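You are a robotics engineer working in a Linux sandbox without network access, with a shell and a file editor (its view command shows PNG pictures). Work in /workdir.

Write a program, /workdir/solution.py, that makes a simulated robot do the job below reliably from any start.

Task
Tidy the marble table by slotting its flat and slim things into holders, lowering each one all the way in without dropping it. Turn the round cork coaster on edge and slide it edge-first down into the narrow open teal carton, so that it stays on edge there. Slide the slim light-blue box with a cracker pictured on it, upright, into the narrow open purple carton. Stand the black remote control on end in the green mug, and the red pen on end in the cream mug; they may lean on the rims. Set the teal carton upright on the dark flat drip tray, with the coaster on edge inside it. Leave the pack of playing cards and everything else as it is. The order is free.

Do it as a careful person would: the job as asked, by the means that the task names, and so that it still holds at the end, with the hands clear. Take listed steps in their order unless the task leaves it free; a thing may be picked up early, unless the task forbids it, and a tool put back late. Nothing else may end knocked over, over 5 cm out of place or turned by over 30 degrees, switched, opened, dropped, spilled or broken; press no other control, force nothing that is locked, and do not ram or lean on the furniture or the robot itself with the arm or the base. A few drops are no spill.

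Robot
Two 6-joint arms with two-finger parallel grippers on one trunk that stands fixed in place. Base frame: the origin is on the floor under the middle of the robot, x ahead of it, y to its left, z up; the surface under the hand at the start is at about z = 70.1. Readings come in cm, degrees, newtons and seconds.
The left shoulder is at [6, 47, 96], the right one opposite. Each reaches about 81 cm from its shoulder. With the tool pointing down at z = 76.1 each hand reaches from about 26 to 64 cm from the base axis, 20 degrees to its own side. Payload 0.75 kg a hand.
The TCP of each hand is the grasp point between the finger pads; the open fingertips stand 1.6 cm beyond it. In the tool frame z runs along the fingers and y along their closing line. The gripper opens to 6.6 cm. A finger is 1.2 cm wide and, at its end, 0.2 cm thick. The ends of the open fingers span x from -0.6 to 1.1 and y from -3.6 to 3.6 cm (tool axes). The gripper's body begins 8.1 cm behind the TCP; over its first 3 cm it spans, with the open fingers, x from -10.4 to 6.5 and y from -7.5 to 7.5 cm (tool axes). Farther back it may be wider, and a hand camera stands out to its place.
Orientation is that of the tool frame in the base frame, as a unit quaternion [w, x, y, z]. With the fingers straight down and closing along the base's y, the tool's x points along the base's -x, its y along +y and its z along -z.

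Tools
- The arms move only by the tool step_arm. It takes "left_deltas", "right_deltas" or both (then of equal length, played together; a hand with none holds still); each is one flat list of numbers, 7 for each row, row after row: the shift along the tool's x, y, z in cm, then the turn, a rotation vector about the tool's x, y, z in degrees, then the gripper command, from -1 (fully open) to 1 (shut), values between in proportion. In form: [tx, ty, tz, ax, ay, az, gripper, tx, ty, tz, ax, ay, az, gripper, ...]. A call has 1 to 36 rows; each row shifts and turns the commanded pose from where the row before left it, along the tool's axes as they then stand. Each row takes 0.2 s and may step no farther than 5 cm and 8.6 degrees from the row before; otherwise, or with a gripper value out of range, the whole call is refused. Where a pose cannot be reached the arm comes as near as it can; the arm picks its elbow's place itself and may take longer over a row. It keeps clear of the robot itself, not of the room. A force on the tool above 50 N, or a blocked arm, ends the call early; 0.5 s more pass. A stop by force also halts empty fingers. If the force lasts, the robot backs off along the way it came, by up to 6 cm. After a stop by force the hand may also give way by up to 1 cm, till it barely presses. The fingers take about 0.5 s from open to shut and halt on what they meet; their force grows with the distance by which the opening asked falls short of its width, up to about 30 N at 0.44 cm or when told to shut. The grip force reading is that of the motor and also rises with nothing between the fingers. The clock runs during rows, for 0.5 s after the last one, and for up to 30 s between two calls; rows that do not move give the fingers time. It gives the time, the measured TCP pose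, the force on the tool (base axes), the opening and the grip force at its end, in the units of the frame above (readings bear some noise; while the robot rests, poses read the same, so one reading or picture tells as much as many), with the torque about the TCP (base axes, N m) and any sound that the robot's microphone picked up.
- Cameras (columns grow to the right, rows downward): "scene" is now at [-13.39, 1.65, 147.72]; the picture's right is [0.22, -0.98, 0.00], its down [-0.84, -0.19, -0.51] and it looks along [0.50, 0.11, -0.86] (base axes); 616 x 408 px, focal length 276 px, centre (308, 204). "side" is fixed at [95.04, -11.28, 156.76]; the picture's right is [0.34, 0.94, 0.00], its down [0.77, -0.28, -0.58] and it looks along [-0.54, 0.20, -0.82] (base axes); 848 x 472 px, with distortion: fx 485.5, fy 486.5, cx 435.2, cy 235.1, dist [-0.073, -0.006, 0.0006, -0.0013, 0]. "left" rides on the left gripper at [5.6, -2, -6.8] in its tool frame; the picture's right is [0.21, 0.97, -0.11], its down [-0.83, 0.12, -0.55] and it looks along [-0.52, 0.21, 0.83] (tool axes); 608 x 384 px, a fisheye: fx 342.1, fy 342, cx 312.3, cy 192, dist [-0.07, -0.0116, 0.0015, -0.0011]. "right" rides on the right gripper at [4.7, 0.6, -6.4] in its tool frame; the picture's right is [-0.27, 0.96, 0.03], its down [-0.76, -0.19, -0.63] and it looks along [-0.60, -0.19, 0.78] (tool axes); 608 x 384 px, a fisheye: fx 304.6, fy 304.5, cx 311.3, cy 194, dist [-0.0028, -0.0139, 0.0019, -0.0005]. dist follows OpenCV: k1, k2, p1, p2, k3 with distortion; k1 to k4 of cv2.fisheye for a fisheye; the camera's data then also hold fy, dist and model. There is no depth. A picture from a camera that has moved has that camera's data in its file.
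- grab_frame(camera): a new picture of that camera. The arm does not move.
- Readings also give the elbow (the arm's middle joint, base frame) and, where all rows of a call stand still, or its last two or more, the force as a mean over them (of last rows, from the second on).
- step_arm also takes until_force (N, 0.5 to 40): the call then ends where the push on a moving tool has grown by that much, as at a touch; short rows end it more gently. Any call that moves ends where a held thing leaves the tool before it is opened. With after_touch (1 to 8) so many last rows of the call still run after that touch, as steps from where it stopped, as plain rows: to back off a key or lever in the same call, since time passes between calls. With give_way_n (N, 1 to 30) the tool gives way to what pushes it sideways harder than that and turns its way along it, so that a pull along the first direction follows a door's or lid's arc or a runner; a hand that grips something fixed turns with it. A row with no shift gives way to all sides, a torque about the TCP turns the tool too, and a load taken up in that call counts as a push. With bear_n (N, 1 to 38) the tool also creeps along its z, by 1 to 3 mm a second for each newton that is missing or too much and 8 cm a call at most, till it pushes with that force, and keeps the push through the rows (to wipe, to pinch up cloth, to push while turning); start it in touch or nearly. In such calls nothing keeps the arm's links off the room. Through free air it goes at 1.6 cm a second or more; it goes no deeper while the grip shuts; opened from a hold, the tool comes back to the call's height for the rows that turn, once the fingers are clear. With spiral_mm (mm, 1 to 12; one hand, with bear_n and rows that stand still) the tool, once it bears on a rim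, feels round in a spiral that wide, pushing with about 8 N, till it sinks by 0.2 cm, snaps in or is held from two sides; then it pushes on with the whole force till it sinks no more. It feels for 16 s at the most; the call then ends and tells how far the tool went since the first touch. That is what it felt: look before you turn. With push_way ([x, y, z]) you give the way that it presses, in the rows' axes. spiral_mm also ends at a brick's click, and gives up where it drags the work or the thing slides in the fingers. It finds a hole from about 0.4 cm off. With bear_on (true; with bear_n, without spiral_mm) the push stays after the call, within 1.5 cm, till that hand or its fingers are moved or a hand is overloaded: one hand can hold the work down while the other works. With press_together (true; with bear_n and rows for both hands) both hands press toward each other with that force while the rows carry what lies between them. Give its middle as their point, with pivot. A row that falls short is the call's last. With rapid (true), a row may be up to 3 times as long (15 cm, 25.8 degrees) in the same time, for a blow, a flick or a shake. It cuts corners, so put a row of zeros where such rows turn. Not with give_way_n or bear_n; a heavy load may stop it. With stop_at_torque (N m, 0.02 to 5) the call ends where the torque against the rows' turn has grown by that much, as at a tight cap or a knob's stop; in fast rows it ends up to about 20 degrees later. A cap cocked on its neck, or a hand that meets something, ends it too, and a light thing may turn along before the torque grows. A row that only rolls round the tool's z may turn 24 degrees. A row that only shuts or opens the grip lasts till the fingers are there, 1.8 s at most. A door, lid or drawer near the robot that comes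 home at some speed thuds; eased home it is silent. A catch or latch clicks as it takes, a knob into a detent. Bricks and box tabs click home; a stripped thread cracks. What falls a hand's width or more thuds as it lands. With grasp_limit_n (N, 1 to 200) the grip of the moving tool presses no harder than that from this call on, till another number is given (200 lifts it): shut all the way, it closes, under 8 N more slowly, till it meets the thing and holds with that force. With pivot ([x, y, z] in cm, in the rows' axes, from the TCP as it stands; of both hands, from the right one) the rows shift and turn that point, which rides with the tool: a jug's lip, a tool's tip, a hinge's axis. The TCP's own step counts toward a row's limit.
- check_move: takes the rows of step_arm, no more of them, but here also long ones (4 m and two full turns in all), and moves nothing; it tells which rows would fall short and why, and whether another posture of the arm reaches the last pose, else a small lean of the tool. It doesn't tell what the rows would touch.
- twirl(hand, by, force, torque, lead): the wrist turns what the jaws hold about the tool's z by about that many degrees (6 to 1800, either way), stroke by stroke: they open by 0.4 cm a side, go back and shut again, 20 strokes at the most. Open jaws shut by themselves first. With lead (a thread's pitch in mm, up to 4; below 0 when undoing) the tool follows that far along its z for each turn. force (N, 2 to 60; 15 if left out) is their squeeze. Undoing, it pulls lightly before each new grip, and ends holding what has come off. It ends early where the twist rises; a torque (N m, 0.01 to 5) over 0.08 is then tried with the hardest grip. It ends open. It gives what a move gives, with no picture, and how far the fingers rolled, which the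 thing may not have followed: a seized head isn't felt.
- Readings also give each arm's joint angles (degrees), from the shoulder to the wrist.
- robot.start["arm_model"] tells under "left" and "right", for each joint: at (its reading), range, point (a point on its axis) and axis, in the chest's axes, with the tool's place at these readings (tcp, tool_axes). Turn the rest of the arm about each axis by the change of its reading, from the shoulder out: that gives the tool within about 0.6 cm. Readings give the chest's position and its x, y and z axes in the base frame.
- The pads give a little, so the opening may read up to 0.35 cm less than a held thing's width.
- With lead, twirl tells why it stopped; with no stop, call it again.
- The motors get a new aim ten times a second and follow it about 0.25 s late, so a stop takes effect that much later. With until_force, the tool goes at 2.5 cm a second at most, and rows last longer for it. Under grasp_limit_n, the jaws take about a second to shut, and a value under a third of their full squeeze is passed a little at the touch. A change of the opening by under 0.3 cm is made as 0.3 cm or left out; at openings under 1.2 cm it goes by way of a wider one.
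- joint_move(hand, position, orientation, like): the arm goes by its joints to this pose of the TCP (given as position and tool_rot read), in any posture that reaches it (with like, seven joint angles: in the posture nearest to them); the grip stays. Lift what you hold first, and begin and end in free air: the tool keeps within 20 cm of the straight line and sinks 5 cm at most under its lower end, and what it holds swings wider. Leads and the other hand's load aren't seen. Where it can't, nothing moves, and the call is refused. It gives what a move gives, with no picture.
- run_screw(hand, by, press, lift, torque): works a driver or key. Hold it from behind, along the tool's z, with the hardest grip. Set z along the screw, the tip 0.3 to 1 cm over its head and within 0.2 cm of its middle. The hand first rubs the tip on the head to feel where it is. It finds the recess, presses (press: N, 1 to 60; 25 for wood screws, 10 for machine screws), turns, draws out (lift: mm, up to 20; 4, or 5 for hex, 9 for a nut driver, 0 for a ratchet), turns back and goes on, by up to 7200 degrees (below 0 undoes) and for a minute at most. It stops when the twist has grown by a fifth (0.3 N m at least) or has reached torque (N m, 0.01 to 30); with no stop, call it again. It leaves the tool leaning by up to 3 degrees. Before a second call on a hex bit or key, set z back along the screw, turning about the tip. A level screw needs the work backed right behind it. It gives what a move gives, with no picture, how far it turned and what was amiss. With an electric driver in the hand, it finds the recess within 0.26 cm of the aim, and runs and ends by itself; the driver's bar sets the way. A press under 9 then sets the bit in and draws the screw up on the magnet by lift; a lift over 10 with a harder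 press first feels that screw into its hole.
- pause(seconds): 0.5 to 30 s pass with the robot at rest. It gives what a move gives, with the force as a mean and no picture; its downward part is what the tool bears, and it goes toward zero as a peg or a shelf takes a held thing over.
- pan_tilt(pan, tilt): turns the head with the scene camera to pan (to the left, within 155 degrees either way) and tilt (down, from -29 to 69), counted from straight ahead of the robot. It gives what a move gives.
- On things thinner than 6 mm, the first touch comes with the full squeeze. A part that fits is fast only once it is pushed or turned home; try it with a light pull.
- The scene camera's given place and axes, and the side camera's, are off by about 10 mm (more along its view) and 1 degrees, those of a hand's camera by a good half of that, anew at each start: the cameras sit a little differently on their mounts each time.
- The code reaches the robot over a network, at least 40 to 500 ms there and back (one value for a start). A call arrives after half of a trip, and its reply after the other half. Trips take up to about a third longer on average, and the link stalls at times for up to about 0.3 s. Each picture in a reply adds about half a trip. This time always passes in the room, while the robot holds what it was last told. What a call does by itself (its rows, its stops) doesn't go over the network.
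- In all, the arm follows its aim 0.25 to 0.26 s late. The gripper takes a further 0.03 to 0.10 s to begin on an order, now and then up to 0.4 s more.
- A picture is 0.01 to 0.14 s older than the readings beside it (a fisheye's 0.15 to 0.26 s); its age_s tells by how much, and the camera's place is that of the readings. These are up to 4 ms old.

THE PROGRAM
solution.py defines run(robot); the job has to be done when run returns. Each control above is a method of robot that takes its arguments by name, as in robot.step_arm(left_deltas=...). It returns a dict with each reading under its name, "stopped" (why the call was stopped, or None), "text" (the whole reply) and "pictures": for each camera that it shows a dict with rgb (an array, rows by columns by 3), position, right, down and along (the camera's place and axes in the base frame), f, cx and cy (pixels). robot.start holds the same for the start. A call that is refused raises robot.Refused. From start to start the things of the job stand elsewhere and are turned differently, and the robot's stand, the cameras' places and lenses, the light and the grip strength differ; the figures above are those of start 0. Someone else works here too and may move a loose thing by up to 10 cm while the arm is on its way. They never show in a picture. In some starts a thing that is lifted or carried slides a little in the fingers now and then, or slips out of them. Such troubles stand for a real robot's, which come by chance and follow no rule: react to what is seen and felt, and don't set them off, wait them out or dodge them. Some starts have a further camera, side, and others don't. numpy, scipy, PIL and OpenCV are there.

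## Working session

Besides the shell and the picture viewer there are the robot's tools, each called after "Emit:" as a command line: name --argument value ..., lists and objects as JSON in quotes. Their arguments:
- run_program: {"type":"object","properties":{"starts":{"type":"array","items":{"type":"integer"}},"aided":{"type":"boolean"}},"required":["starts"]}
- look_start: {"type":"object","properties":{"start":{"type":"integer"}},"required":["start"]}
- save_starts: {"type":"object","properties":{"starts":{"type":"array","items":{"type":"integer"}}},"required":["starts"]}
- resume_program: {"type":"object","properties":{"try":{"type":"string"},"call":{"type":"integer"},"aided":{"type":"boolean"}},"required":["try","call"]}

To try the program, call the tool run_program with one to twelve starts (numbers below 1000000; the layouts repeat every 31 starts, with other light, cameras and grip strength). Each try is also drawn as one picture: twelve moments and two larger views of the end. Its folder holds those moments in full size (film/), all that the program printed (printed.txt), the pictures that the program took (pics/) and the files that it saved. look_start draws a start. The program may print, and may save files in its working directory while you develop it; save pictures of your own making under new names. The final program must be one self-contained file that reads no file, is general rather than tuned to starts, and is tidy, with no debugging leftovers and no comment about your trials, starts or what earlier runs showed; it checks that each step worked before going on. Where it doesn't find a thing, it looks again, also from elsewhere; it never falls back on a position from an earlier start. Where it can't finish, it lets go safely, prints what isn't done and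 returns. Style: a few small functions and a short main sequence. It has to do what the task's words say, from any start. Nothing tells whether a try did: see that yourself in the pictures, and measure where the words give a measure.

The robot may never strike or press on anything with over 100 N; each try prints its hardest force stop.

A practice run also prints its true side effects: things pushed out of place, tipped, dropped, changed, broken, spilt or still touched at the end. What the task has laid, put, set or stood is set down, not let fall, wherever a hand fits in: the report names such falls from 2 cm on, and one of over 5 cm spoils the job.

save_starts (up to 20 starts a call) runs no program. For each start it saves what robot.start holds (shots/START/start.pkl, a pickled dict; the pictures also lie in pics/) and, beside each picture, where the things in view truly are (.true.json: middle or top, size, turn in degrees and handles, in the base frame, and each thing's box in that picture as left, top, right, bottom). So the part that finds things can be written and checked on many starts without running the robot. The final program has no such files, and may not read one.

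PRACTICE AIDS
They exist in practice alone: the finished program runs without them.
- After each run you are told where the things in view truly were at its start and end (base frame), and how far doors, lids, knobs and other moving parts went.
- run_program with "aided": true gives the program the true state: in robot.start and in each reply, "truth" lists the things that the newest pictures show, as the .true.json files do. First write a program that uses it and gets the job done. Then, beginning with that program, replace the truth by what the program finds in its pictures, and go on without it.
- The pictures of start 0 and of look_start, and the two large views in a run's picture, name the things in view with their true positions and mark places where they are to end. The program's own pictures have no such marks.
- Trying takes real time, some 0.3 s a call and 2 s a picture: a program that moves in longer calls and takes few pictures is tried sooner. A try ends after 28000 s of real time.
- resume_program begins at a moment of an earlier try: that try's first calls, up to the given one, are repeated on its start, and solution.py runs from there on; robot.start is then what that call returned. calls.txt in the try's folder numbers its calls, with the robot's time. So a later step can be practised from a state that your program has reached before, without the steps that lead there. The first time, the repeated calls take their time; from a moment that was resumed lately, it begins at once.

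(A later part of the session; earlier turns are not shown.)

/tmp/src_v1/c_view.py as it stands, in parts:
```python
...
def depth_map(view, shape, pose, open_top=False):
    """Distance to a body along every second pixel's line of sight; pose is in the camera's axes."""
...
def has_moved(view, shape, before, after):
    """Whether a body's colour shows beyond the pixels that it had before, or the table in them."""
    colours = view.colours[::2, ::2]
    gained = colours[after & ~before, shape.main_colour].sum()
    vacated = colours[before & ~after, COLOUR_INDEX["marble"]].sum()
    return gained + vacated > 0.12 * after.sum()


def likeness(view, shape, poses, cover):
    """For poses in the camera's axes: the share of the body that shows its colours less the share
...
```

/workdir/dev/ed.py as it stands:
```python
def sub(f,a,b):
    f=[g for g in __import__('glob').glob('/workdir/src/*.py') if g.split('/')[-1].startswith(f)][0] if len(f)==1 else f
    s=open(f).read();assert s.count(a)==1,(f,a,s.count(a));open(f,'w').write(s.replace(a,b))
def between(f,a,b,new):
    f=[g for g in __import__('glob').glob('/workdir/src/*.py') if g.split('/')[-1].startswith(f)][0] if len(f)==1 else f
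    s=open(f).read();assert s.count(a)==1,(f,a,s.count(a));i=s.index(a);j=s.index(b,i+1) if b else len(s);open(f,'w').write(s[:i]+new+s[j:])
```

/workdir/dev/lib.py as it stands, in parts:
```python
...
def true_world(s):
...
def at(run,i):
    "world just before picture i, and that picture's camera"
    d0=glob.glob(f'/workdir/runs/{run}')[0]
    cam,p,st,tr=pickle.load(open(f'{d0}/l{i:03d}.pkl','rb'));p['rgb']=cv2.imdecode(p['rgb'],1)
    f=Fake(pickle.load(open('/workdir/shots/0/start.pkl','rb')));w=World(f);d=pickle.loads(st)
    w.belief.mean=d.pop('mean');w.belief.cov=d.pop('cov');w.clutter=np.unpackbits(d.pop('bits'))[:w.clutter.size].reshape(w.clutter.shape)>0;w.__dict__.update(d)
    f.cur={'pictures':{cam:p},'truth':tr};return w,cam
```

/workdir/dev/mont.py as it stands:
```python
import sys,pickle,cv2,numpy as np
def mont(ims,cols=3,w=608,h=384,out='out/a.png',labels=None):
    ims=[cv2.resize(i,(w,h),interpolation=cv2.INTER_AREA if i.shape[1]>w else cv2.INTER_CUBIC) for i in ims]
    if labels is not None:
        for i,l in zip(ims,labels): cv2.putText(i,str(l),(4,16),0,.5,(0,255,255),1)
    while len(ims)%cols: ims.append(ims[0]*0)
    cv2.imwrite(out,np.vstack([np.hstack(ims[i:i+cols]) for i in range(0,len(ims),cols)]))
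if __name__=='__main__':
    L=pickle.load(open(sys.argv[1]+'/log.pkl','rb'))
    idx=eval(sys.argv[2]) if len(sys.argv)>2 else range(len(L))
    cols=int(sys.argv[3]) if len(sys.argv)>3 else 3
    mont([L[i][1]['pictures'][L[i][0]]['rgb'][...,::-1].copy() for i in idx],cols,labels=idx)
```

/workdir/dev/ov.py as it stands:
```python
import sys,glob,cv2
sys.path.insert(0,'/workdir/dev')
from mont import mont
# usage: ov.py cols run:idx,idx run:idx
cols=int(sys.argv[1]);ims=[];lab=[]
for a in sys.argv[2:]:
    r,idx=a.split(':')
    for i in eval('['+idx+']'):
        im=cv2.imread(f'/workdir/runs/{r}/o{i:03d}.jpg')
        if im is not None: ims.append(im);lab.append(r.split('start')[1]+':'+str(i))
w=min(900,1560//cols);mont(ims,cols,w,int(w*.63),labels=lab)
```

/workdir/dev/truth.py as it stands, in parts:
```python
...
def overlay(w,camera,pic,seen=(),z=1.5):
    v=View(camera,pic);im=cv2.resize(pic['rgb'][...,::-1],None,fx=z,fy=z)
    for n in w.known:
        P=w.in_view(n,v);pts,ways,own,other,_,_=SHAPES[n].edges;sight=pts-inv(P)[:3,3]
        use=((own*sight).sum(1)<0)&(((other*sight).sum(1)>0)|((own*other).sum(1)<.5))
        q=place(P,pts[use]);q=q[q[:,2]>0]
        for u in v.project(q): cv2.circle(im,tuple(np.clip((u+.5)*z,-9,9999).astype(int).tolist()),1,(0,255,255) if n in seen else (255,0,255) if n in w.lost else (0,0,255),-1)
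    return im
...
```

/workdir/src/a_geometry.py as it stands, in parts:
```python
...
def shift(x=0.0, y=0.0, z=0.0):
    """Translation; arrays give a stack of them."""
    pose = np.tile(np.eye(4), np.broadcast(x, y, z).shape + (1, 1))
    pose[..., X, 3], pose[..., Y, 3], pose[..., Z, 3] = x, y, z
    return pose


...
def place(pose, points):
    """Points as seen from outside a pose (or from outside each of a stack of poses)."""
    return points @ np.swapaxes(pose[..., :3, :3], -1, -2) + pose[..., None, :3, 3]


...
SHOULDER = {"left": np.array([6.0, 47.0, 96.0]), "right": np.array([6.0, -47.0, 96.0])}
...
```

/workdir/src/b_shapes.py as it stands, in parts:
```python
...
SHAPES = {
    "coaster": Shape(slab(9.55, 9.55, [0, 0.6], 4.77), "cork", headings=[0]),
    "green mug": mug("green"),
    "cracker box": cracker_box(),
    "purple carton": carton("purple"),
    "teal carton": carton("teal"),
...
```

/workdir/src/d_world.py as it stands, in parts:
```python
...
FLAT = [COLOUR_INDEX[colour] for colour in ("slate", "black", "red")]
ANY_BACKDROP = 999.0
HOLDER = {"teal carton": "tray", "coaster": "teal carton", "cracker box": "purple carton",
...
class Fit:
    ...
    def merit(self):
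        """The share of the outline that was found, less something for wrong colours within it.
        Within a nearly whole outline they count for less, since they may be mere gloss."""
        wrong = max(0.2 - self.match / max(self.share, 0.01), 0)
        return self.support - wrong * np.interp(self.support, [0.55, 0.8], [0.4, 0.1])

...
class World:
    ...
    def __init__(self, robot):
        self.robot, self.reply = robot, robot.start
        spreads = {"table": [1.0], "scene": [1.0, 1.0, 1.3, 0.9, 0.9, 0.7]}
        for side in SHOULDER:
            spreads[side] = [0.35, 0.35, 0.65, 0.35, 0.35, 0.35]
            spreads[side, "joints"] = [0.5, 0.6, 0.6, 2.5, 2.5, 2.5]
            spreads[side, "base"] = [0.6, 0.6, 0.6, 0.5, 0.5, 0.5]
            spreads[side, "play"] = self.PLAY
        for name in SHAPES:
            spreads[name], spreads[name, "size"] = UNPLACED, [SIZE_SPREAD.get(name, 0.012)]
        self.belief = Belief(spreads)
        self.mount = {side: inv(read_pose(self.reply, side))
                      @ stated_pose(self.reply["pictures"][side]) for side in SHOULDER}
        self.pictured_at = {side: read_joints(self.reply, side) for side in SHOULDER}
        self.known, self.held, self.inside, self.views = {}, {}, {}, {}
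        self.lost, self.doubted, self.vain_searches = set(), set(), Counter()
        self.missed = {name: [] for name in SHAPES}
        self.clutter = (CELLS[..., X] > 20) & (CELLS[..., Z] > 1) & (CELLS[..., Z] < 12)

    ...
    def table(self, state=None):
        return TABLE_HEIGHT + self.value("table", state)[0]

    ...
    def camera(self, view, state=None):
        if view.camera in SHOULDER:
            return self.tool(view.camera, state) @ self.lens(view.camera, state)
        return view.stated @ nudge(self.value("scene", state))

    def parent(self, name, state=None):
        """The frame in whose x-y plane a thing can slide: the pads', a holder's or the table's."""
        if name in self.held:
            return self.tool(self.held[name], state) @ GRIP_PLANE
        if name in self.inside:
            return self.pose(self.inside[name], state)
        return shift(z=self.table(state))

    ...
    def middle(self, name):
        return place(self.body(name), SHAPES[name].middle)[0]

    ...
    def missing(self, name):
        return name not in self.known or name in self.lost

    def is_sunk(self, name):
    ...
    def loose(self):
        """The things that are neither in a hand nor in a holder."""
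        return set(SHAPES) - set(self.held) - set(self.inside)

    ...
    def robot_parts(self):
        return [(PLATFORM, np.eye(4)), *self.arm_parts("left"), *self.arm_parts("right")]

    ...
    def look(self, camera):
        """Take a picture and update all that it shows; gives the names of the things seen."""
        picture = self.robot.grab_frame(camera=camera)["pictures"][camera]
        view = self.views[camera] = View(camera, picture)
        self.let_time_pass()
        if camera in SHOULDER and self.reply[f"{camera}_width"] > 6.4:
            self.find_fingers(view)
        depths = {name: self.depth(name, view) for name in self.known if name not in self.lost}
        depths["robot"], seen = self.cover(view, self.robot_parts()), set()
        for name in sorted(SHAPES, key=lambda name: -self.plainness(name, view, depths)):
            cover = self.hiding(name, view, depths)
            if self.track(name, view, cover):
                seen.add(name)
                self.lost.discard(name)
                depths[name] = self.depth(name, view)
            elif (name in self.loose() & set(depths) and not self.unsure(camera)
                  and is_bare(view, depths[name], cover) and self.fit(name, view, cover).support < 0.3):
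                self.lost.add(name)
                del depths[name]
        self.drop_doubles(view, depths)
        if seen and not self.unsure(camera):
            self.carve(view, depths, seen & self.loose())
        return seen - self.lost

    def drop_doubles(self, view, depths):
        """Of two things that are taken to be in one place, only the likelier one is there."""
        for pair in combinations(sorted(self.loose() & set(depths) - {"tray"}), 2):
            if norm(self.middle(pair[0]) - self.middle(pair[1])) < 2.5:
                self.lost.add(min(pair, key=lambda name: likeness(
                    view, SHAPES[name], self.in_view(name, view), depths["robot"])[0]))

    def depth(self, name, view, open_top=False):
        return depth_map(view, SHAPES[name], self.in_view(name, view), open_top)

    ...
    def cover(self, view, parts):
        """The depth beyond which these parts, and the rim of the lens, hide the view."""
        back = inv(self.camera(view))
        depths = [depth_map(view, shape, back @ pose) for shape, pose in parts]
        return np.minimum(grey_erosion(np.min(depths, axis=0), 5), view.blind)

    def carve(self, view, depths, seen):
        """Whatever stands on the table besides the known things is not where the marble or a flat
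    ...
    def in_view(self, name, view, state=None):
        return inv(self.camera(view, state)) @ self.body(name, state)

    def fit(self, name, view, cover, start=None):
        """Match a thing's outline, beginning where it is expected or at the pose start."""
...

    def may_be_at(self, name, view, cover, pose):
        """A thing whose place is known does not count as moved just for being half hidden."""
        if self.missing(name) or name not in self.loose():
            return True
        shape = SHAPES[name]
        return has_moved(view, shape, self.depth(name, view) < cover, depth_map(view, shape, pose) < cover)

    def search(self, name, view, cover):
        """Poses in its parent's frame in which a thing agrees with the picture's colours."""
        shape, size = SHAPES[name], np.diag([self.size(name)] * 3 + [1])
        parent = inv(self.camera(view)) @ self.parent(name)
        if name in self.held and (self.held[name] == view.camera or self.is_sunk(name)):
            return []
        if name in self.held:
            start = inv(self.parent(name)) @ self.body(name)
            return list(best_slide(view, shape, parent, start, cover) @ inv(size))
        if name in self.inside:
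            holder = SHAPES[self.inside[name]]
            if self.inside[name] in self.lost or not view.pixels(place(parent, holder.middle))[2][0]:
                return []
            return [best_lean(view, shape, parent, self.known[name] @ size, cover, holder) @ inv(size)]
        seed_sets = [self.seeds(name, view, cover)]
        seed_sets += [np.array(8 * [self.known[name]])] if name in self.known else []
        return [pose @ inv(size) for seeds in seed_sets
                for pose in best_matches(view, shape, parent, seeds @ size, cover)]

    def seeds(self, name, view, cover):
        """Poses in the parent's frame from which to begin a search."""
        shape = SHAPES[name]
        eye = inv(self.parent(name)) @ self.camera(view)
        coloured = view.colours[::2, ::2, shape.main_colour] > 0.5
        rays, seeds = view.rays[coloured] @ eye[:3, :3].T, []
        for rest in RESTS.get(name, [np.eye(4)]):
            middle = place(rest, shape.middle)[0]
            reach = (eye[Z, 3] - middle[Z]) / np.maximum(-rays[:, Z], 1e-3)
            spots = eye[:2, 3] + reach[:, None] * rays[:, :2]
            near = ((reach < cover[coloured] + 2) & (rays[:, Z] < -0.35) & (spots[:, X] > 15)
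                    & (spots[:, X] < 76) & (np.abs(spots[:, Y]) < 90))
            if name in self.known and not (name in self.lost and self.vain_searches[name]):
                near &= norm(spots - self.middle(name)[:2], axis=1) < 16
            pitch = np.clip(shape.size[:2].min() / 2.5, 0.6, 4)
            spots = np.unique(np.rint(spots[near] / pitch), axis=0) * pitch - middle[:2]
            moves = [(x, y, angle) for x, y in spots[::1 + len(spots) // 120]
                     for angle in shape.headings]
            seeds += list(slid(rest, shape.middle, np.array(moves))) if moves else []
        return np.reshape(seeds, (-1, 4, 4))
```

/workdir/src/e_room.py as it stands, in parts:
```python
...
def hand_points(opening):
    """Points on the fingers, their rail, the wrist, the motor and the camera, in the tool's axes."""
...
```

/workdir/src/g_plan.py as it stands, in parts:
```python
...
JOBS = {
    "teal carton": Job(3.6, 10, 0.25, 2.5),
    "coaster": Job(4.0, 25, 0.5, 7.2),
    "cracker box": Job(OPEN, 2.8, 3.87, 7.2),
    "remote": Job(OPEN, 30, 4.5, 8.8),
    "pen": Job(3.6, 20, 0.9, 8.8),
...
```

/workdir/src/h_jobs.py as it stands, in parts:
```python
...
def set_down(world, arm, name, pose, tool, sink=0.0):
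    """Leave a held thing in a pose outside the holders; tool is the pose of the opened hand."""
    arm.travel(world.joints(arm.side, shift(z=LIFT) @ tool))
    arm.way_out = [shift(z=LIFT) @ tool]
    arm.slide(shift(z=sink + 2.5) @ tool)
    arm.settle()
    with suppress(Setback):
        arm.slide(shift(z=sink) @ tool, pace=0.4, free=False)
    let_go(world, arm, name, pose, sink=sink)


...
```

View /workdir/out/a.png

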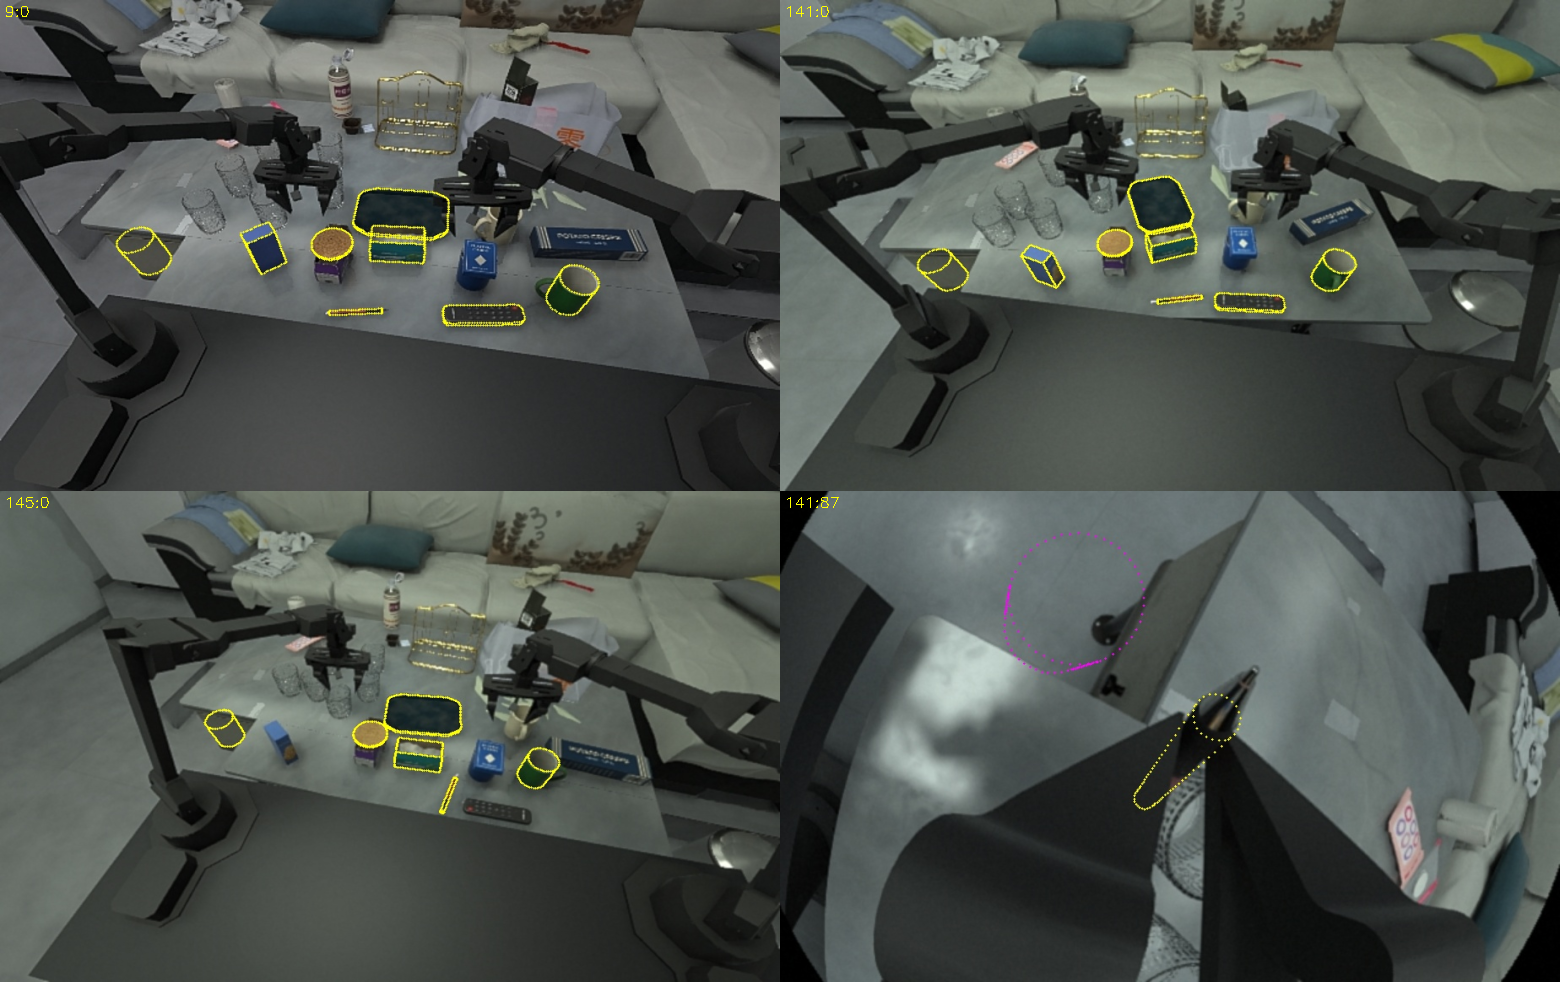

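```bash
cd /workdir && export OMP_NUM_THREADS=1 && n=$(grep -n "> pick pen" runs/043_start141/notes.txt | head -1 | cut -d: -f1); sed -n "$((n-1)),$((n+32))p" runs/043_start141/notes.txt | sed 's/  */ /g' | cut -c1-200; echo ...; grep -A12 "> set_down pen" runs/043_start141/notes.txt | sed 's/  */ /g' | cut -c1-500; python3 dev/ov.py 2 043_start141:82,83,84,103
```

```text
 move r 29 to [-50. -14. 100. 0. 90. 0.] miss [ 0.32 0.24 -0.11] w 6.6
> pick pen
 move l 36 to [-47. 16. 118. -70. 40. 58.] miss [ 0.27 0.12 -0.17] w 3.62
 pic 79 l 507 gree remo pen 
 move l 6 to [-46. 16. 120. -62. 32. 93.] miss [0.07 0.02 0.08] w 3.62
 move l 4 to [-46. 23. 121. -75. 28. 108.] miss [ 0.19 -0.18 0.16] w 3.62
 pic 80 l 512 gree remo pen 
confirm pen True [-0. 0. -0. 0.1 -0. 0.2] [ 2.7 -0.2 3.2 0.3 0.4 0.9]
 move l 4 to [-46. 30. 121. -88. 27. 122.] miss [ 0.2 -0.29 0.31] w 3.62
 move l 1 to [-46. 30. 121. -88. 27. 122.] miss [-0.1 0.08 -0.15] w 3.62
 move l 1 to [-46. 30. 121. -88. 27. 122.] miss [ 0.08 -0.12 0. ] w 3.62
 move l 1 to [-46. 30. 121. -88. 27. 122.] miss [ 0.24 -0.02 0.02] w 3.62
 pic 81 l 518 gree remo pen 
confirm pen True [-0. 0. -0. 0.1 -0. 0.1] [-0. -0.3 0. 0.3 -0.1 -0.3]
 move l 1 to [-46. 30. 121. -88. 27. 122.] miss [-0.02 -0.03 -0.02] w 3.62
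 move l 8 to [ -46. 38. 119. -101. 27. 137.] miss [-0.03 0.05 0.42] w 3.49
 pic 82 l 523 gree remo pen 
confirm pen True [ 0. 0. -0. 0. -0. 0.1] [0.1 0.1 0.3 0.1 0.5 1.3]
 move l 1 to [ -46. 38. 119. -101. 27. 137.] miss [0.41 0.01 0.35] w 0.85
 pic 83 l 527 T:[-2.5 0.2 3.6] err [-0. 0.2 0.1] tilt 22 z70.5
set()
 move l 18 to [-46. 16. 120. -62. 32. 93.] miss [-0.28 0.21 -0.19] w 0.85
 pic 84 l 532 pen* T:[-2.4 0.2 3.7] err [0.1 0.2 0.2] tilt 21 z82.9
> slot_in pen
 move l 39 to [ -5. -13. 143. 43. 60. 50.] miss [-0.54 -0.03 -0.09] w 0.83
 pic 85 l 544 pen* LOST {'cream mug'} T:[-2.6 0.3 3.4] err [-0. 0.2 -0.2] tilt 73 z80.4
 try cream mug [29.1 67.2 75.6] sup 0.48 share 0.79 match 0.30
 try cream mug [25.8 63.5 75.6] sup 0.33 share 0.75 match 0.27
 try cream mug [29. 67.2 75.6] sup 0.50 share 0.78 match 0.30
 pic 86 s 544 gree crac purp teal crea remo pen* tray T:[-2.7 0.2 3.4] err [-0.3 0.2 -0.2] tilt 73 z80.4
 move l 4 to [ 4. -14. 137. 41. 60. 43.] miss [-0.02 -0.03 0.09] w 0.83
 pic 87 l 548 pen* LOST {'cream mug'} T:[-2.7 0.2 3.4] err [-0.2 0.1 -0.3] tilt 65 z84.0
 try cream mug [27.9 65.6 75.6] sup 0.44 share 0.90 match 0.28
 try cream mug [27.3 64.9 75.6] sup 0.42 share 0.89 match 0.27
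...
> set_down pen
 move l 40 to [-46. 16. 120. -63. 32. 94.] miss [0.2 0.05 0.33] w 0.83
 move l 9 to [-46. 33. 120. -94. 27. 129.] miss [-0.24 0.05 -0.11] w 0.83
 move l 1 to [-46. 33. 120. -94. 27. 129.] miss [ 0.46 0.23 -0.06] w 0.83
 move l 1 to [-46. 33. 120. -94. 27. 130.] miss [ 0.07 0.03 -0.09] w 0.83
 move l 1 to [-46. 33. 120. -94. 27. 129.] miss [-0.11 -0.03 -0.12] w 0.83
 move l 7 to [ -46. 38. 119. -101. 27. 137.] miss [ 0.11 -0.13 0.54] w 0.83
> let_go pen
! SETBACK let_go the left arm stopped: stopped in row 1 (left hand): the force on the tool passed its limit at 64 N (the readings are from after the stop); the commanded pose is now the measured one
! SETBACK set_down the left arm stopped: stopped in row 1 (left hand): the force on the tool passed its limit at 64 N (the readings are from after the stop); the commanded pose is now the measured one
PLAN pen right 0.3 Plan False
 move l 54 to [ 50. -14. 100. 0. 90. 0.] miss [-0.32 -0.05 -0.07] w 3.55
> pick pen
```

View /workdir/out/a.png

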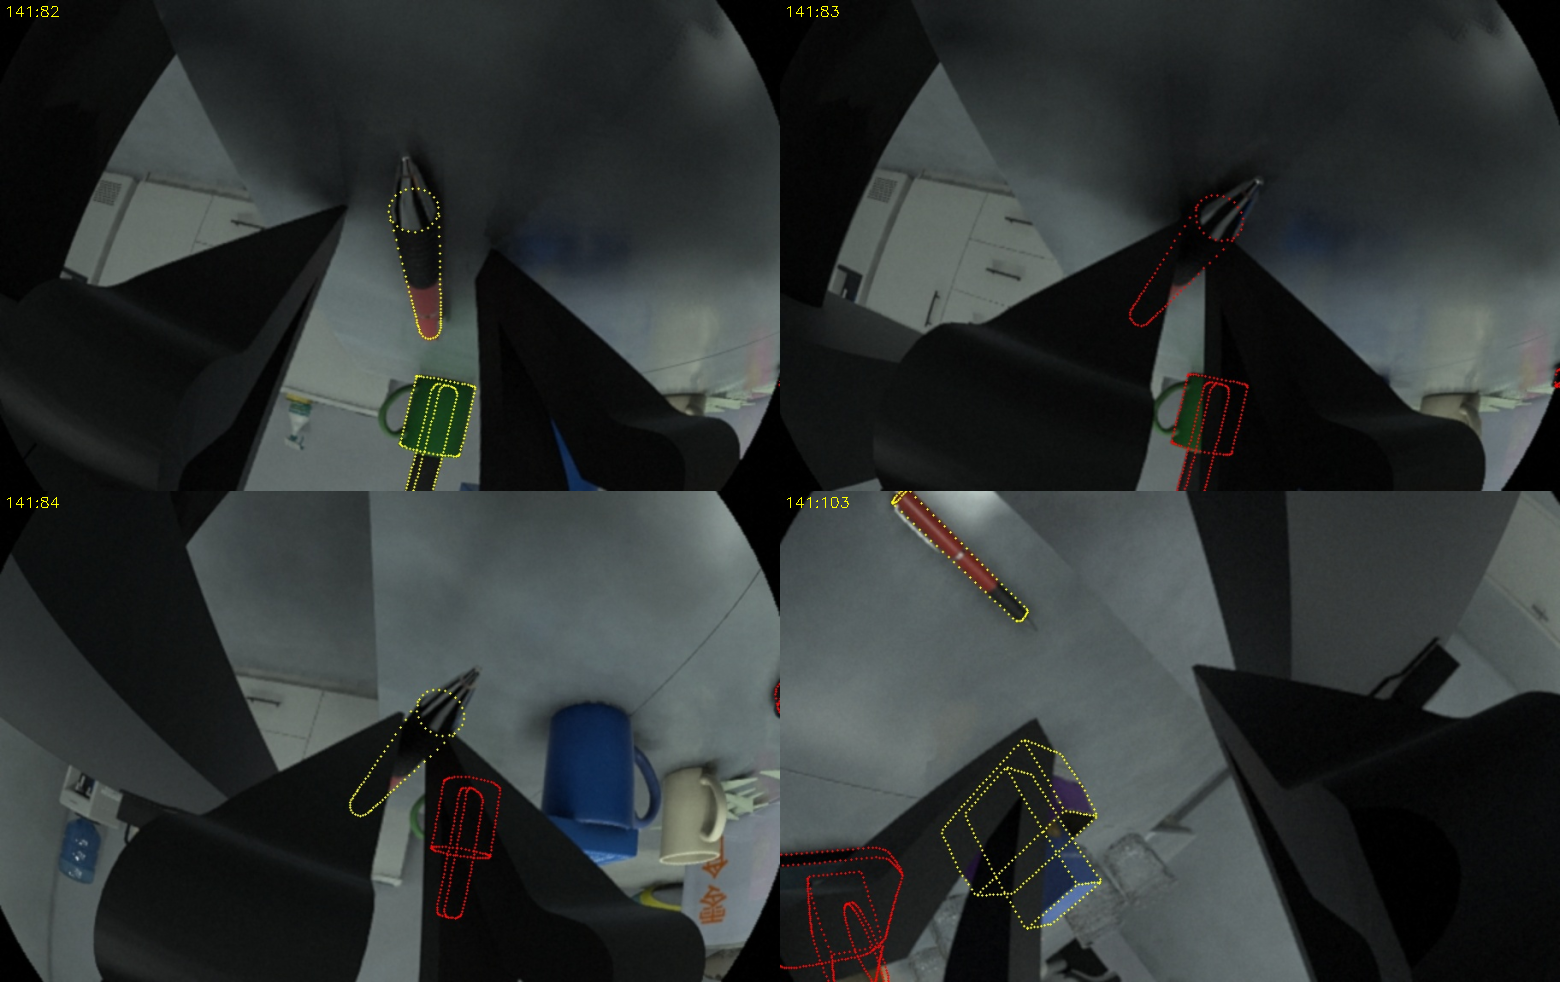

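```bash
cd /workdir && export OMP_NUM_THREADS=1 && python3 - <<'E'
exec(open('dev/ed.py').read())
sub('h','''    """Leave a held thing in a pose outside the holders; tool is the pose of the opened hand."""
''','''    """Leave a held thing in a pose outside the holders; tool is the pose of the opened hand.
    The fingertips stay just off the table, so that they can open freely."""
    fingertips = place(tool, hand_points(JOBS[name].opening))[:, Z].min()
    tool = shift(z=max(world.table() + 0.5 - fingertips, 0)) @ tool
''')
sub('d','''        self.lost, self.doubted, self.vain_searches = set(), set(), Counter()
''','''        self.lost, self.doubted = set(), set()
        self.close_looks, self.vain_searches = Counter(), Counter()
''')
sub('d','''            self.carve(view, depths, seen & self.loose())
        return seen - self.lost
''','''            self.carve(view, depths, seen & self.loose())
        self.close_looks.update(seen - self.lost if camera in SHOULDER else [])
        return seen - self.lost
''')
sub('d','''            if name in self.known and not (name in self.lost and self.vain_searches[name]):
''','''            if self.is_near_by(name, view):
''')
sub('d','''    def seeds(self, name, view, cover):
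''','''    def is_near_by(self, name, view):
        """Whether a thing's last place is so sure that it need only be sought round there."""
        if name in self.lost and self.vain_searches[name]:
            return False
        return self.close_looks[name] > (view.camera in SHOULDER)

    def seeds(self, name, view, cover):
''')
E
grep -n "missing(" src/*.py
```

```text
src/d_world.py:255:    def missing(self, name):
src/d_world.py:450:        if self.missing(name) or name not in self.loose():
src/h_jobs.py:39:    if world.missing(name):
src/h_jobs.py:42:        if world.missing(name):
src/h_jobs.py:46:    if world.missing(name):
src/h_jobs.py:307:    if world.missing(name) or holder not in world.known or name in world.held:
```

```bash
cd /workdir && export OMP_NUM_THREADS=1 && python3 - <<'E'
exec(open('dev/ed.py').read())
sub('d','''        return name not in self.known or name in self.lost
''','''        """Whether a thing is lost, or no hand's camera has seen it yet."""
        return name in self.lost or not self.close_looks[name]
''')
E
cat > dev/seq.py <<'E'
# sequential replay of the survey with the present code; reports things missing or far from the truth
exec(open('/workdir/dev/lib.py').read())
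import os
for d in sorted(sum((glob.glob('/workdir/runs/'+p) for p in sys.argv[1].split(',')),[]))[int(sys.argv[2])::2]:
    run=os.path.basename(d);w,cam=at(run,0);w.look(cam);ev=[]
    for i in range(1,14):
        v,cam=at(run,i);w.reply=v.reply;w.robot.cur=v.robot.cur;B={k:w.middle(k) for k in w.known};w.look(cam)
        ev+=[(i,k) for k in B if norm(w.middle(k)-B[k])>6]
    TP=true_world(int(run[9:])%31)
    off=np.median([w.middle(k)-TP.middle(k) for k in w.known],axis=0)
    print(run,'missing',[k for k in SHAPES if w.missing(k)],'far',[(k,round(norm(w.middle(k)-TP.middle(k)-off))) for k in w.known if norm(w.middle(k)-TP.middle(k)-off)>3],'few',{k:n for k,n in w.close_looks.items() if n<3},ev,flush=True)
E
(python3 dev/seq.py '043*,039*' 0 2>&1| head -30) & (python3 dev/seq.py '043*,039*' 1 2>&1| head -30); wait
```

```text
039_start131 missing [] far [] few {} []
039_start133 missing [] far [] few {} []
039_start135 missing [] far [('green mug', 26)] few {} []
039_start137 missing ['cracker box'] far [] few {} []
039_start139 missing [] far [] few {} []
039_start9 missing [] far [] few {} [(2, 'cream mug')]
043_start132 missing [] far [] few {'cracker box': 1} []
043_start139 missing [] far [] few {} []
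043_start142 missing [] far [] few {} []
043_start144 missing [] far [] few {} []
043_start146 missing [] far [] few {} []
043_start9 missing [] far [] few {} [(2, 'cream mug')]
039_start127 missing [] far [] few {'cracker box': 2} [(8, 'cream mug'), (11, 'cream mug')]
039_start132 missing [] far [] few {} []
039_start134 missing [] far [] few {} [(2, 'cream mug')]
039_start136 missing [] far [] few {'cracker box': 2} []
039_start138 missing [] far [] few {} []
039_start140 missing ['remote'] far [] few {} []
043_start127 missing ['cream mug'] far [('cream mug', 20)] few {} [(8, 'cream mug')]
043_start135 missing [] far [('green mug', 26)] few {} []
043_start141 missing [] far [] few {} [(2, 'cream mug')]
043_start143 missing [] far [] few {'purple carton': 1} []
043_start145 missing [] far [] few {} [(2, 'cream mug')]
043_start147 missing [] far [] few {'cracker box': 2} []
```

```bash
cd /workdir && export OMP_NUM_THREADS=1 && cat > dev/seq2.py <<'E'
exec(open('/workdir/dev/lib.py').read())
run,name=sys.argv[1],sys.argv[2];show=list(map(int,sys.argv[3].split(',')));ims=[]
def TRACE(w,n,view,fit,proof,pose,std):
    if n==name and fit.support>0.35: print('      try',place(w.parent(name)@pose,SHAPES[name].middle)[0].round(1),'sup %.2f share %.2f match %.2f merit %.2f'%(fit.support,fit.share,fit.match,fit.merit()))
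w,cam=at(run,0)
for i in range(14):
    v,cam=at(run,i);w.reply=v.reply;w.robot.cur=v.robot.cur;seen=w.look(cam)
    print(i,cam,name in seen,name in w.lost,w.middle(name).round(1) if name in w.known else None)
    if i in show: ims.append(overlay(w,cam,w.robot.cur['pictures'][cam],seen))
mont(ims,2,780,490,labels=list(map(str,show)))
E
python3 dev/seq2.py 043_start127 'cream mug' 0,2,8,11 | head -60
```

```text
      try [ 49.3 -20.9  74.9] sup 0.75 share 0.89 match 0.81 merit 0.75
      try [40.1 65.2 74.9] sup 0.49 share 1.00 match 0.03 merit 0.42
0 scene True False [ 49.6 -21.   74.9]
1 left False False [ 49.9 -20.8  74.9]
2 right True False [ 50.  -20.5  74.9]
3 left False False [ 50.3 -20.1  74.7]
4 left False False [ 50.4 -20.1  74.7]
      try [ 51.7 -21.4  74.6] sup 0.61 share 1.00 match 0.53 merit 0.61
      try [ 51.7 -21.4  74.6] sup 0.62 share 1.00 match 0.53 merit 0.62
5 left True False [ 50.4 -20.1  74.7]
      try [ 56.9 -24.3  74.6] sup 0.60 share 0.10 match 0.10 merit 0.60
      try [ 54.  -22.7  74.6] sup 0.50 share 0.14 match 0.04 merit 0.50
6 left False False [ 50.4 -20.1  74.7]
7 left False False [ 50.3 -20.   74.8]
      try [ 39.8 -35.9  74.7] sup 0.76 share 0.96 match 0.68 merit 0.76
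8 right False True [ 39.7 -36.4  74.4]
9 right False True [ 39.7 -36.4  74.4]
      try [ 40.7 -36.6  74.6] sup 0.57 share 0.39 match -0.07 merit 0.42
10 right False True [ 39.8 -36.4  74.3]
11 right True False [ 39.6 -36.4  74.6]
12 right False True [ 39.6 -36.3  74.5]
      try [ 40.2 -37.   74.7] sup 0.42 share 0.69 match 0.04 merit 0.36
13 scene False True [ 39.9 -36.4  74.7]
```

View /workdir/out/a.png

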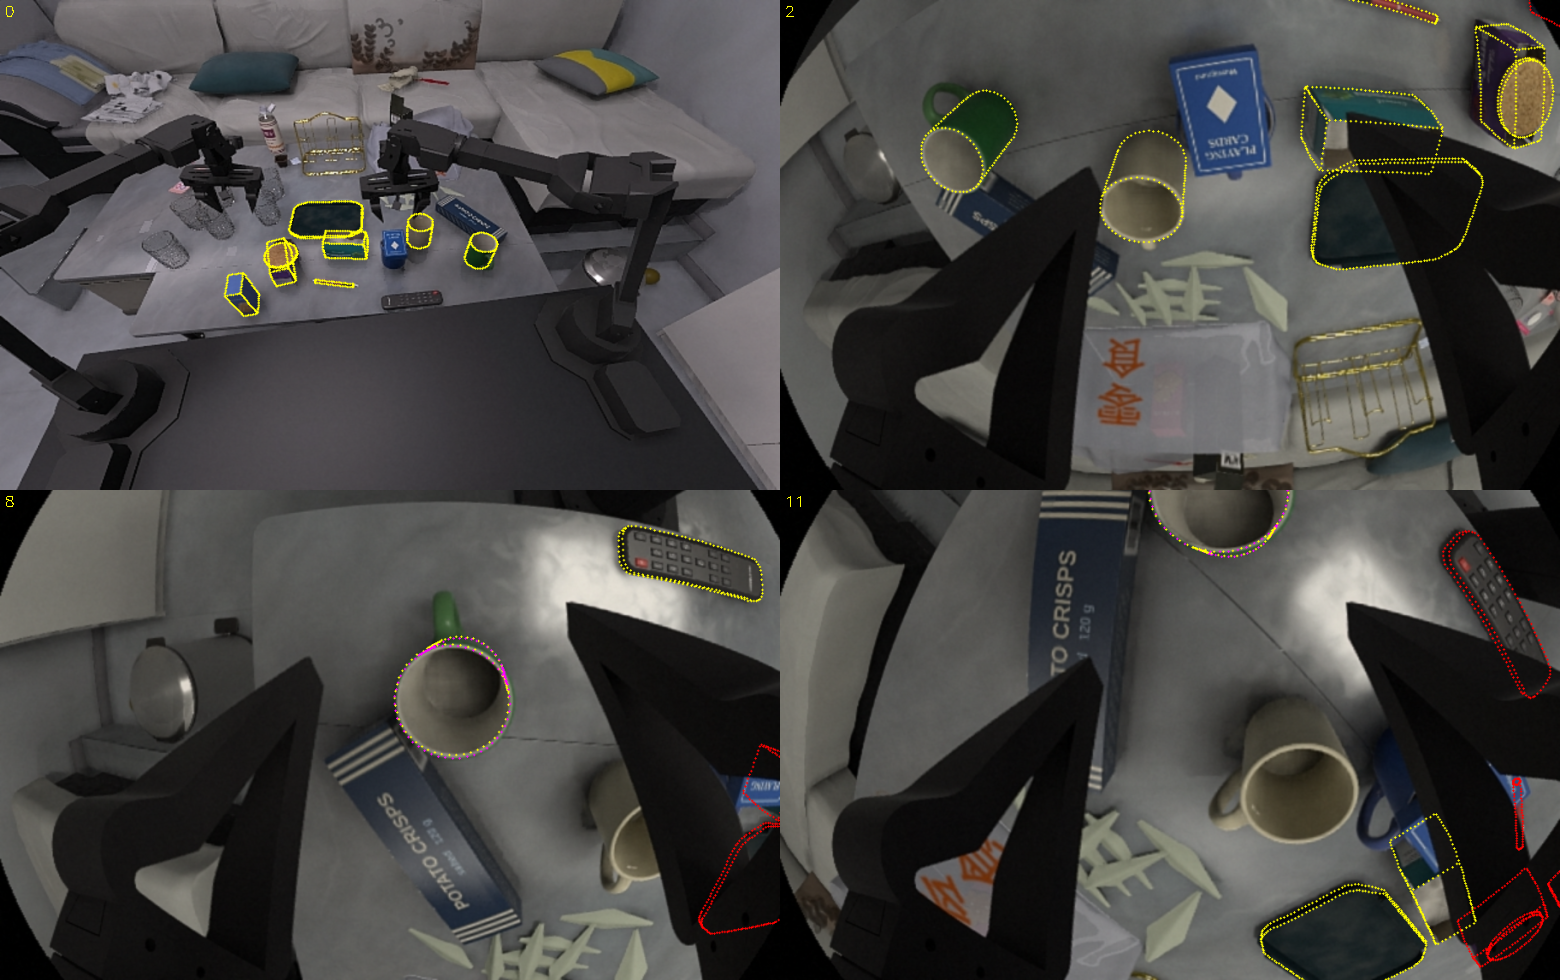

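```bash
cd /workdir && cat src/b_shapes.py
```

```text
# ---------------------------------------------------------------- shapes

# Hue (from, to), saturation (from, to) and brightness (from, to) against the grey marble.
COLOURS = {
    "red": (-28, 20, 0.18, 9, 0.15, 9),
    "purple": (15, 88, 0.10, 9, 0.05, 9),
    "light blue": (92, 138, 0.14, 0.64, 0.20, 9),
    "slate": (135, 192, 0.09, 0.58, -1, 0.58),
    "teal": (164, 212, 0.16, 9, 0.15, 9),
    "green": (208, 245, 0.20, 9, 0.08, 9),
    "cork": (-76, -36, 0.31, 9, 0.15, 9),
    "cream": (-98, -46, 0.075, 0.36, 0.22, 9),
    "card": (-88, -28, 0.06, 0.34, 0.05, 9),
    "black": (-200, 200, -1, 0.13, -1, 0.64),
    "marble": (-200, 200, -1, 0.10, 0.66, 9),
}
COLOUR_INDEX = {None: -1, **{name: i for i, name in enumerate(COLOURS)}}


class Shape:
    """A convex body. paint is its colour, or a function of a point and its face's normal;
    rough is how far the real outline may lie off this one; headings are the turns worth trying;
    faces seen at a slant (its sine) of less than sliver do not show."""

    def __init__(self, corners, paint=None, rough=0.08, halo=0.0, sliver=0.0,
                 headings=range(0, 180, 20)):
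        hull = ConvexHull(corners)
        self.rough, self.sliver, self.headings = rough, sliver, headings
        self.corners = hull.points[hull.vertices]
        self.planes = np.unique(hull.equations.round(4), axis=0)
        self.middle = (self.corners.min(0) + self.corners.max(0)) / 2
        self.size = np.ptp(self.corners, axis=0)
        self.paint = paint if callable(paint) else lambda point, normal: paint
        self.sample_faces(hull, halo)
        self.sample_edges(hull)

    def sample_faces(self, hull, halo, count=400):
        """Spread points over the faces, and a halo of points round a flat body."""
        random = np.random.default_rng(0)
        facets = hull.points[hull.simplices]
        area = norm(np.cross(facets[:, 1] - facets[:, 0], facets[:, 2] - facets[:, 0]), axis=1)
        chosen = np.searchsorted(area.cumsum() / area.sum(), (np.arange(count) + 0.5) / count)
        self.points = np.einsum("nk,nki->ni", random.dirichlet([1, 1, 1], count), facets[chosen])
        self.normals = hull.equations[chosen, :3]
        self.colours = np.array([COLOUR_INDEX[self.paint(*sample)]
                                 for sample in zip(self.points, self.normals)])
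        self.main_colour = np.bincount(self.colours[self.colours >= 0], minlength=1).argmax()
        waist = self.points[np.abs(self.normals[:, Z]) < 0.7] - self.middle
        waist = waist[::max(1, len(waist) // 40)] if halo else waist[:0]
        self.halo = self.middle + waist * (1 + 2 * halo / self.size) * [1, 1, 0]

    def sample_edges(self, hull, spacing=0.5):
        """Spread points along the border of each face, anticlockwise as seen from outside."""
        samples = []
        for facet, k in product(range(len(hull.simplices)), range(3)):
            own, other = hull.equations[[facet, hull.neighbors[facet, k]], :3]
            apex, start, end = hull.points[np.roll(hull.simplices[facet], -k)]
            if own @ other > 0.9999:
                continue
            way = unit(end - start) * np.sign(np.cross(end - start, apex - start) @ own)
            count = int(np.clip(round(norm(end - start) / spacing), 1, 30))
            for part in (np.arange(count) + 0.5) / count:
                point = start + part * (end - start)
                colour, beyond = self.paint(point, own), self.paint(point, other)
                border = beyond not in (colour, None)
                samples.append((point, way, own, other, COLOUR_INDEX[colour], border))
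        self.edges = [np.array(column) for column in zip(*samples)]

    def gap(self, points):
        """How far points lie outside the body (negative inside)."""
        return (points @ self.planes[:, :3].T + self.planes[:, 3]).max(-1)

    def hit(self, eye, rays, open_top=False):
        """Distance at which each ray from the eye meets the body (inf if it misses)."""
        slope = rays @ self.planes[:, :3].T + 1e-9
        crossing = -(self.planes[:, :3] @ eye + self.planes[:, 3]) / slope
        enter = np.where(slope < 0, crossing, 0).max(-1)
        leave = np.where(slope > 0, crossing, np.inf).min(-1)
        let_in = open_top & (eye[Z] + enter * rays[:, Z] > self.corners[:, Z].max() - 0.01)
        return np.where(enter < leave, np.where(let_in, leave, enter), np.inf)


def block(xs, ys, zs):
    return np.array(list(product(xs, ys, zs)), float)


def slab(length, width, zs, radius=0.0):
    """Corners of a centred rectangle with rounded corners at each of the heights zs."""
    angles = np.radians(np.arange(0, 360, 15) + 7.5)
    ring = np.c_[np.cos(angles), np.sin(angles)]
    ring = radius * 1.006 * ring + np.sign(ring) * (np.array([length, width]) / 2 - radius)
    return np.array([(x, y, z) for z in zs for x, y in ring])


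def carton(colour):
    def paint(point, normal):
        if abs(normal[Z]) > 0.9:
            return "card" if normal[Z] > 0 else None
        label = abs(normal[X]) > 0.7 and normal[Z] < 0.05
        return None if label or point[Z] < 0.3 else colour
    return Shape(np.r_[slab(13.0, 5.85, [0, 4.4]), slab(12.4, 5.25, [7.5])], paint, 0.14, sliver=0.13)


def mug(colour):
    def paint(point, normal):
        return "cream" if normal[Z] > 0.9 else colour
    return Shape(slab(7.75, 7.75, [0.3, 9.45], 3.87), paint, headings=[0])


def cracker_box():
    def paint(point, normal):
        pictured = abs(normal[X]) > 0.9 and 0.4 < point[Z] < 6
        return None if pictured else "light blue"
    return Shape(slab(6.7, 3.82, [0, 12.5]), paint)


def pen():
    def paint(point, normal):
        return "red" if point[X] < 2 else "black"
    barrel = place(shift(z=0.5) @ turn(Y, 90), slab(1, 1, [-6.3, 5.4], 0.5))
    return Shape(barrel, paint, halo=0.8, headings=range(0, 360, 8))


def finger(sign):
    """The tapering end of a finger, measured from its pad."""
    sections = np.r_[block([-0.22, 0.76], [0, 0.15], [1.6]), block([-1.79, 1.97], [0.4], [-3]),
                     block([-2.3, 1.69], [2.12], [-3])]
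    return Shape(sections * [1, sign, 1], rough=0.01,
                 paint=lambda point, normal: "black" if point[Z] > -1.5 else None)


SHAPES = {
    "coaster": Shape(slab(9.55, 9.55, [0, 0.6], 4.77), "cork", headings=[0]),
    "green mug": mug("green"),
    "cracker box": cracker_box(),
    "purple carton": carton("purple"),
    "teal carton": carton("teal"),
    "cream mug": mug("cream"),
    "remote": Shape(slab(17.6, 4.55, [0.3, 1.45], 1.4), "black", rough=0.12, halo=1.2),
    "pen": pen(),
    "tray": Shape(np.r_[slab(24.8, 15.3, [0.5, 1.5], 3), slab(16.4, 17.6, [0.5, 1.3])],
                  "slate", rough=0.35, halo=1.5),
}
FINGERS = {sign: finger(sign) for sign in (-1, 1)}
KNUCKLES = {sign: Shape(block([-2.6, 3.0], [0.5 * sign, 2.8 * sign], [-3.0, -7.3]))
            for sign in (-1, 1)}
PALM = [Shape(block([-3.2, 3.2], [-7.5, 7.5], [-7.3, -9.7])),
        Shape(block([-3.2, 3.2], [-3.2, 3.2], [-9.7, -22.5])),
        Shape(block([-10.6, -3.2], [-2.4, 2.4], [-9.0, -13.6]))]
ARM = Shape(block([-3, 3], [-3.5, 3.5], [-2, 31]))
FOOT = Shape(np.r_[slab(19, 19, [-12.6, -5], 9.5), slab(10, 10, [2], 5)])
PLATFORM_EDGE = 18.0
PLATFORM = Shape(block([-22, PLATFORM_EDGE], [-60, 60], [75.2, 83.4]))
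```

```bash
cd /workdir && export OMP_NUM_THREADS=1 && python3 - <<'E'
exec(open('dev/ed.py').read())
between('d','    def drop_doubles(','    def depth(','''    def drop_doubles(self, view, depths, newcomers):
        """Of two things that are taken to be in one place, only the likelier one is there."""
        def likelihood(name):
            match = likeness(view, SHAPES[name], self.in_view(name, view), depths["robot"])[0]
            return match - 0.3 * (name in newcomers)

        for pair in combinations(sorted(self.loose() & set(depths) - {"tray"}), 2):
            if norm(self.middle(pair[0]) - self.middle(pair[1])) < SAME_PLACE:
                double = min(pair, key=likelihood)
                self.lost.add(double)
                del self.close_looks[double]

''')
sub('d','''        self.drop_doubles(view, depths)
''','''        self.drop_doubles(view, depths, newcomers)
''')
sub('d','''        depths["robot"], seen = self.cover(view, self.robot_parts()), set()
''','''        depths["robot"] = self.cover(view, self.robot_parts())
        newcomers, seen = set(filter(self.missing, SHAPES)), set()
''')
between('d','    def may_be_at(','    def search(','''    def may_be_at(self, name, view, cover, pose):
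        """A thing whose place is known does not count as moved just for being half hidden,
        nor can it have moved to where another one is."""
        if self.missing(name) or name not in self.loose():
            return True
        shape = SHAPES[name]
        middle = place(self.camera(view) @ pose, shape.middle)
        others = [other for other in self.loose() - {name, "tray"} if not self.missing(other)]
        before, after = self.depth(name, view) < cover, depth_map(view, shape, pose) < cover
        return (all(norm(middle - self.middle(other)) > SAME_PLACE for other in others)
                and has_moved(view, shape, before, after))

''')
sub('d','ANY_BACKDROP = 999.0','ANY_BACKDROP, SAME_PLACE = 999.0, 2.5')
E
python3 dev/seq2.py 043_start127 'cream mug' 0,2,8,11 | grep -v try | tail -6;  python3 dev/seq2.py 039_start140 'remote' 0,2,4,6,8,9,10,13 | head -50
```

```text
8 right True False [ 50.2 -19.7  74.8]
9 right True False [ 50.2 -19.6  74.8]
10 right True False [ 50.3 -19.6  74.7]
11 right True False [ 50.2 -19.5  74.8]
12 right False False [ 50.2 -19.5  74.8]
13 scene True False [ 50.2 -19.5  74.8]
      try [ 28.3 -57.4  71.3] sup 0.57 share 0.89 match 0.62 merit 0.57
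      try [ 47.7 -53.3  71.3] sup 0.39 share 1.00 match 0.45 merit 0.39
0 scene False False None
1 left False False None
      try [ 48.4 -62.8  71.7] sup 0.74 share 0.64 match 0.55 merit 0.74
      try [ 28.4 -62.8  71.7] sup 0.53 share 0.66 match 0.06 merit 0.49
      try [ 41.  -78.2  71.7] sup 0.53 share 0.16 match 0.02 merit 0.50
2 right False False None
      try [24.8 -8.4 71.7] sup 0.68 share 0.47 match 0.23 merit 0.68
      try [ 44.8 -32.9  71.7] sup 0.37 share 0.24 match -0.03 merit 0.24
3 left False False None
      try [19.4 16.8 71.7] sup 0.67 share 0.79 match 0.72 merit 0.67
      try [42.4 20.  71.7] sup 0.43 share 0.64 match 0.37 merit 0.43
4 left False False None
      try [25.4 -8.3 71.7] sup 0.88 share 0.42 match 0.26 merit 0.88
      try [ 29.3 -58.7  71.7] sup 0.49 share 1.00 match 0.14 merit 0.47
      try [ 28.3 -58.   71.7] sup 0.49 share 1.00 match 0.20 merit 0.49
5 left False False None
      try [19.4 19.6 71.7] sup 0.55 share 0.68 match 0.59 merit 0.55
      try [25.1 -7.4 71.7] sup 0.86 share 0.43 match 0.39 merit 0.86
6 left False False None
      try [ 29.7 -57.5  71.7] sup 0.45 share 0.31 match 0.20 merit 0.45
      try [ 15.4 -38.7  71.7] sup 0.44 share 0.17 match 0.09 merit 0.44
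7 left False False None
      try [ 49.3 -78.8  71.7] sup 0.74 share 0.98 match 0.78 merit 0.74
      try [ 49.6 -75.2  71.7] sup 0.73 share 0.91 match 0.76 merit 0.73
      try [ 15.9 -11.5  71.7] sup 0.42 share 0.41 match 0.15 merit 0.42
8 right False False None
      try [ 67.6 -56.6  71.7] sup 0.82 share 0.56 match 0.47 merit 0.82
      try [ 17.4 -10.9  71.7] sup 0.48 share 0.40 match 0.30 merit 0.48
9 right False False None
      try [ 50.5 -57.7  71.7] sup 0.62 share 0.08 match 0.08 merit 0.62
10 right False False None
      try [ 52.4 -61.6  71.7] sup 0.53 share 0.82 match 0.73 merit 0.53
11 right False False None
      try [ 44.2 -34.5  71.7] sup 0.40 share 0.06 match 0.00 merit 0.35
12 right False False None
      try [ 28.7 -59.5  71.8] sup 0.51 share 0.96 match 0.75 merit 0.51
      try [ 39.4 -78.9  71.8] sup 0.38 share 1.00 match 0.45 merit 0.38
13 scene False False None
```

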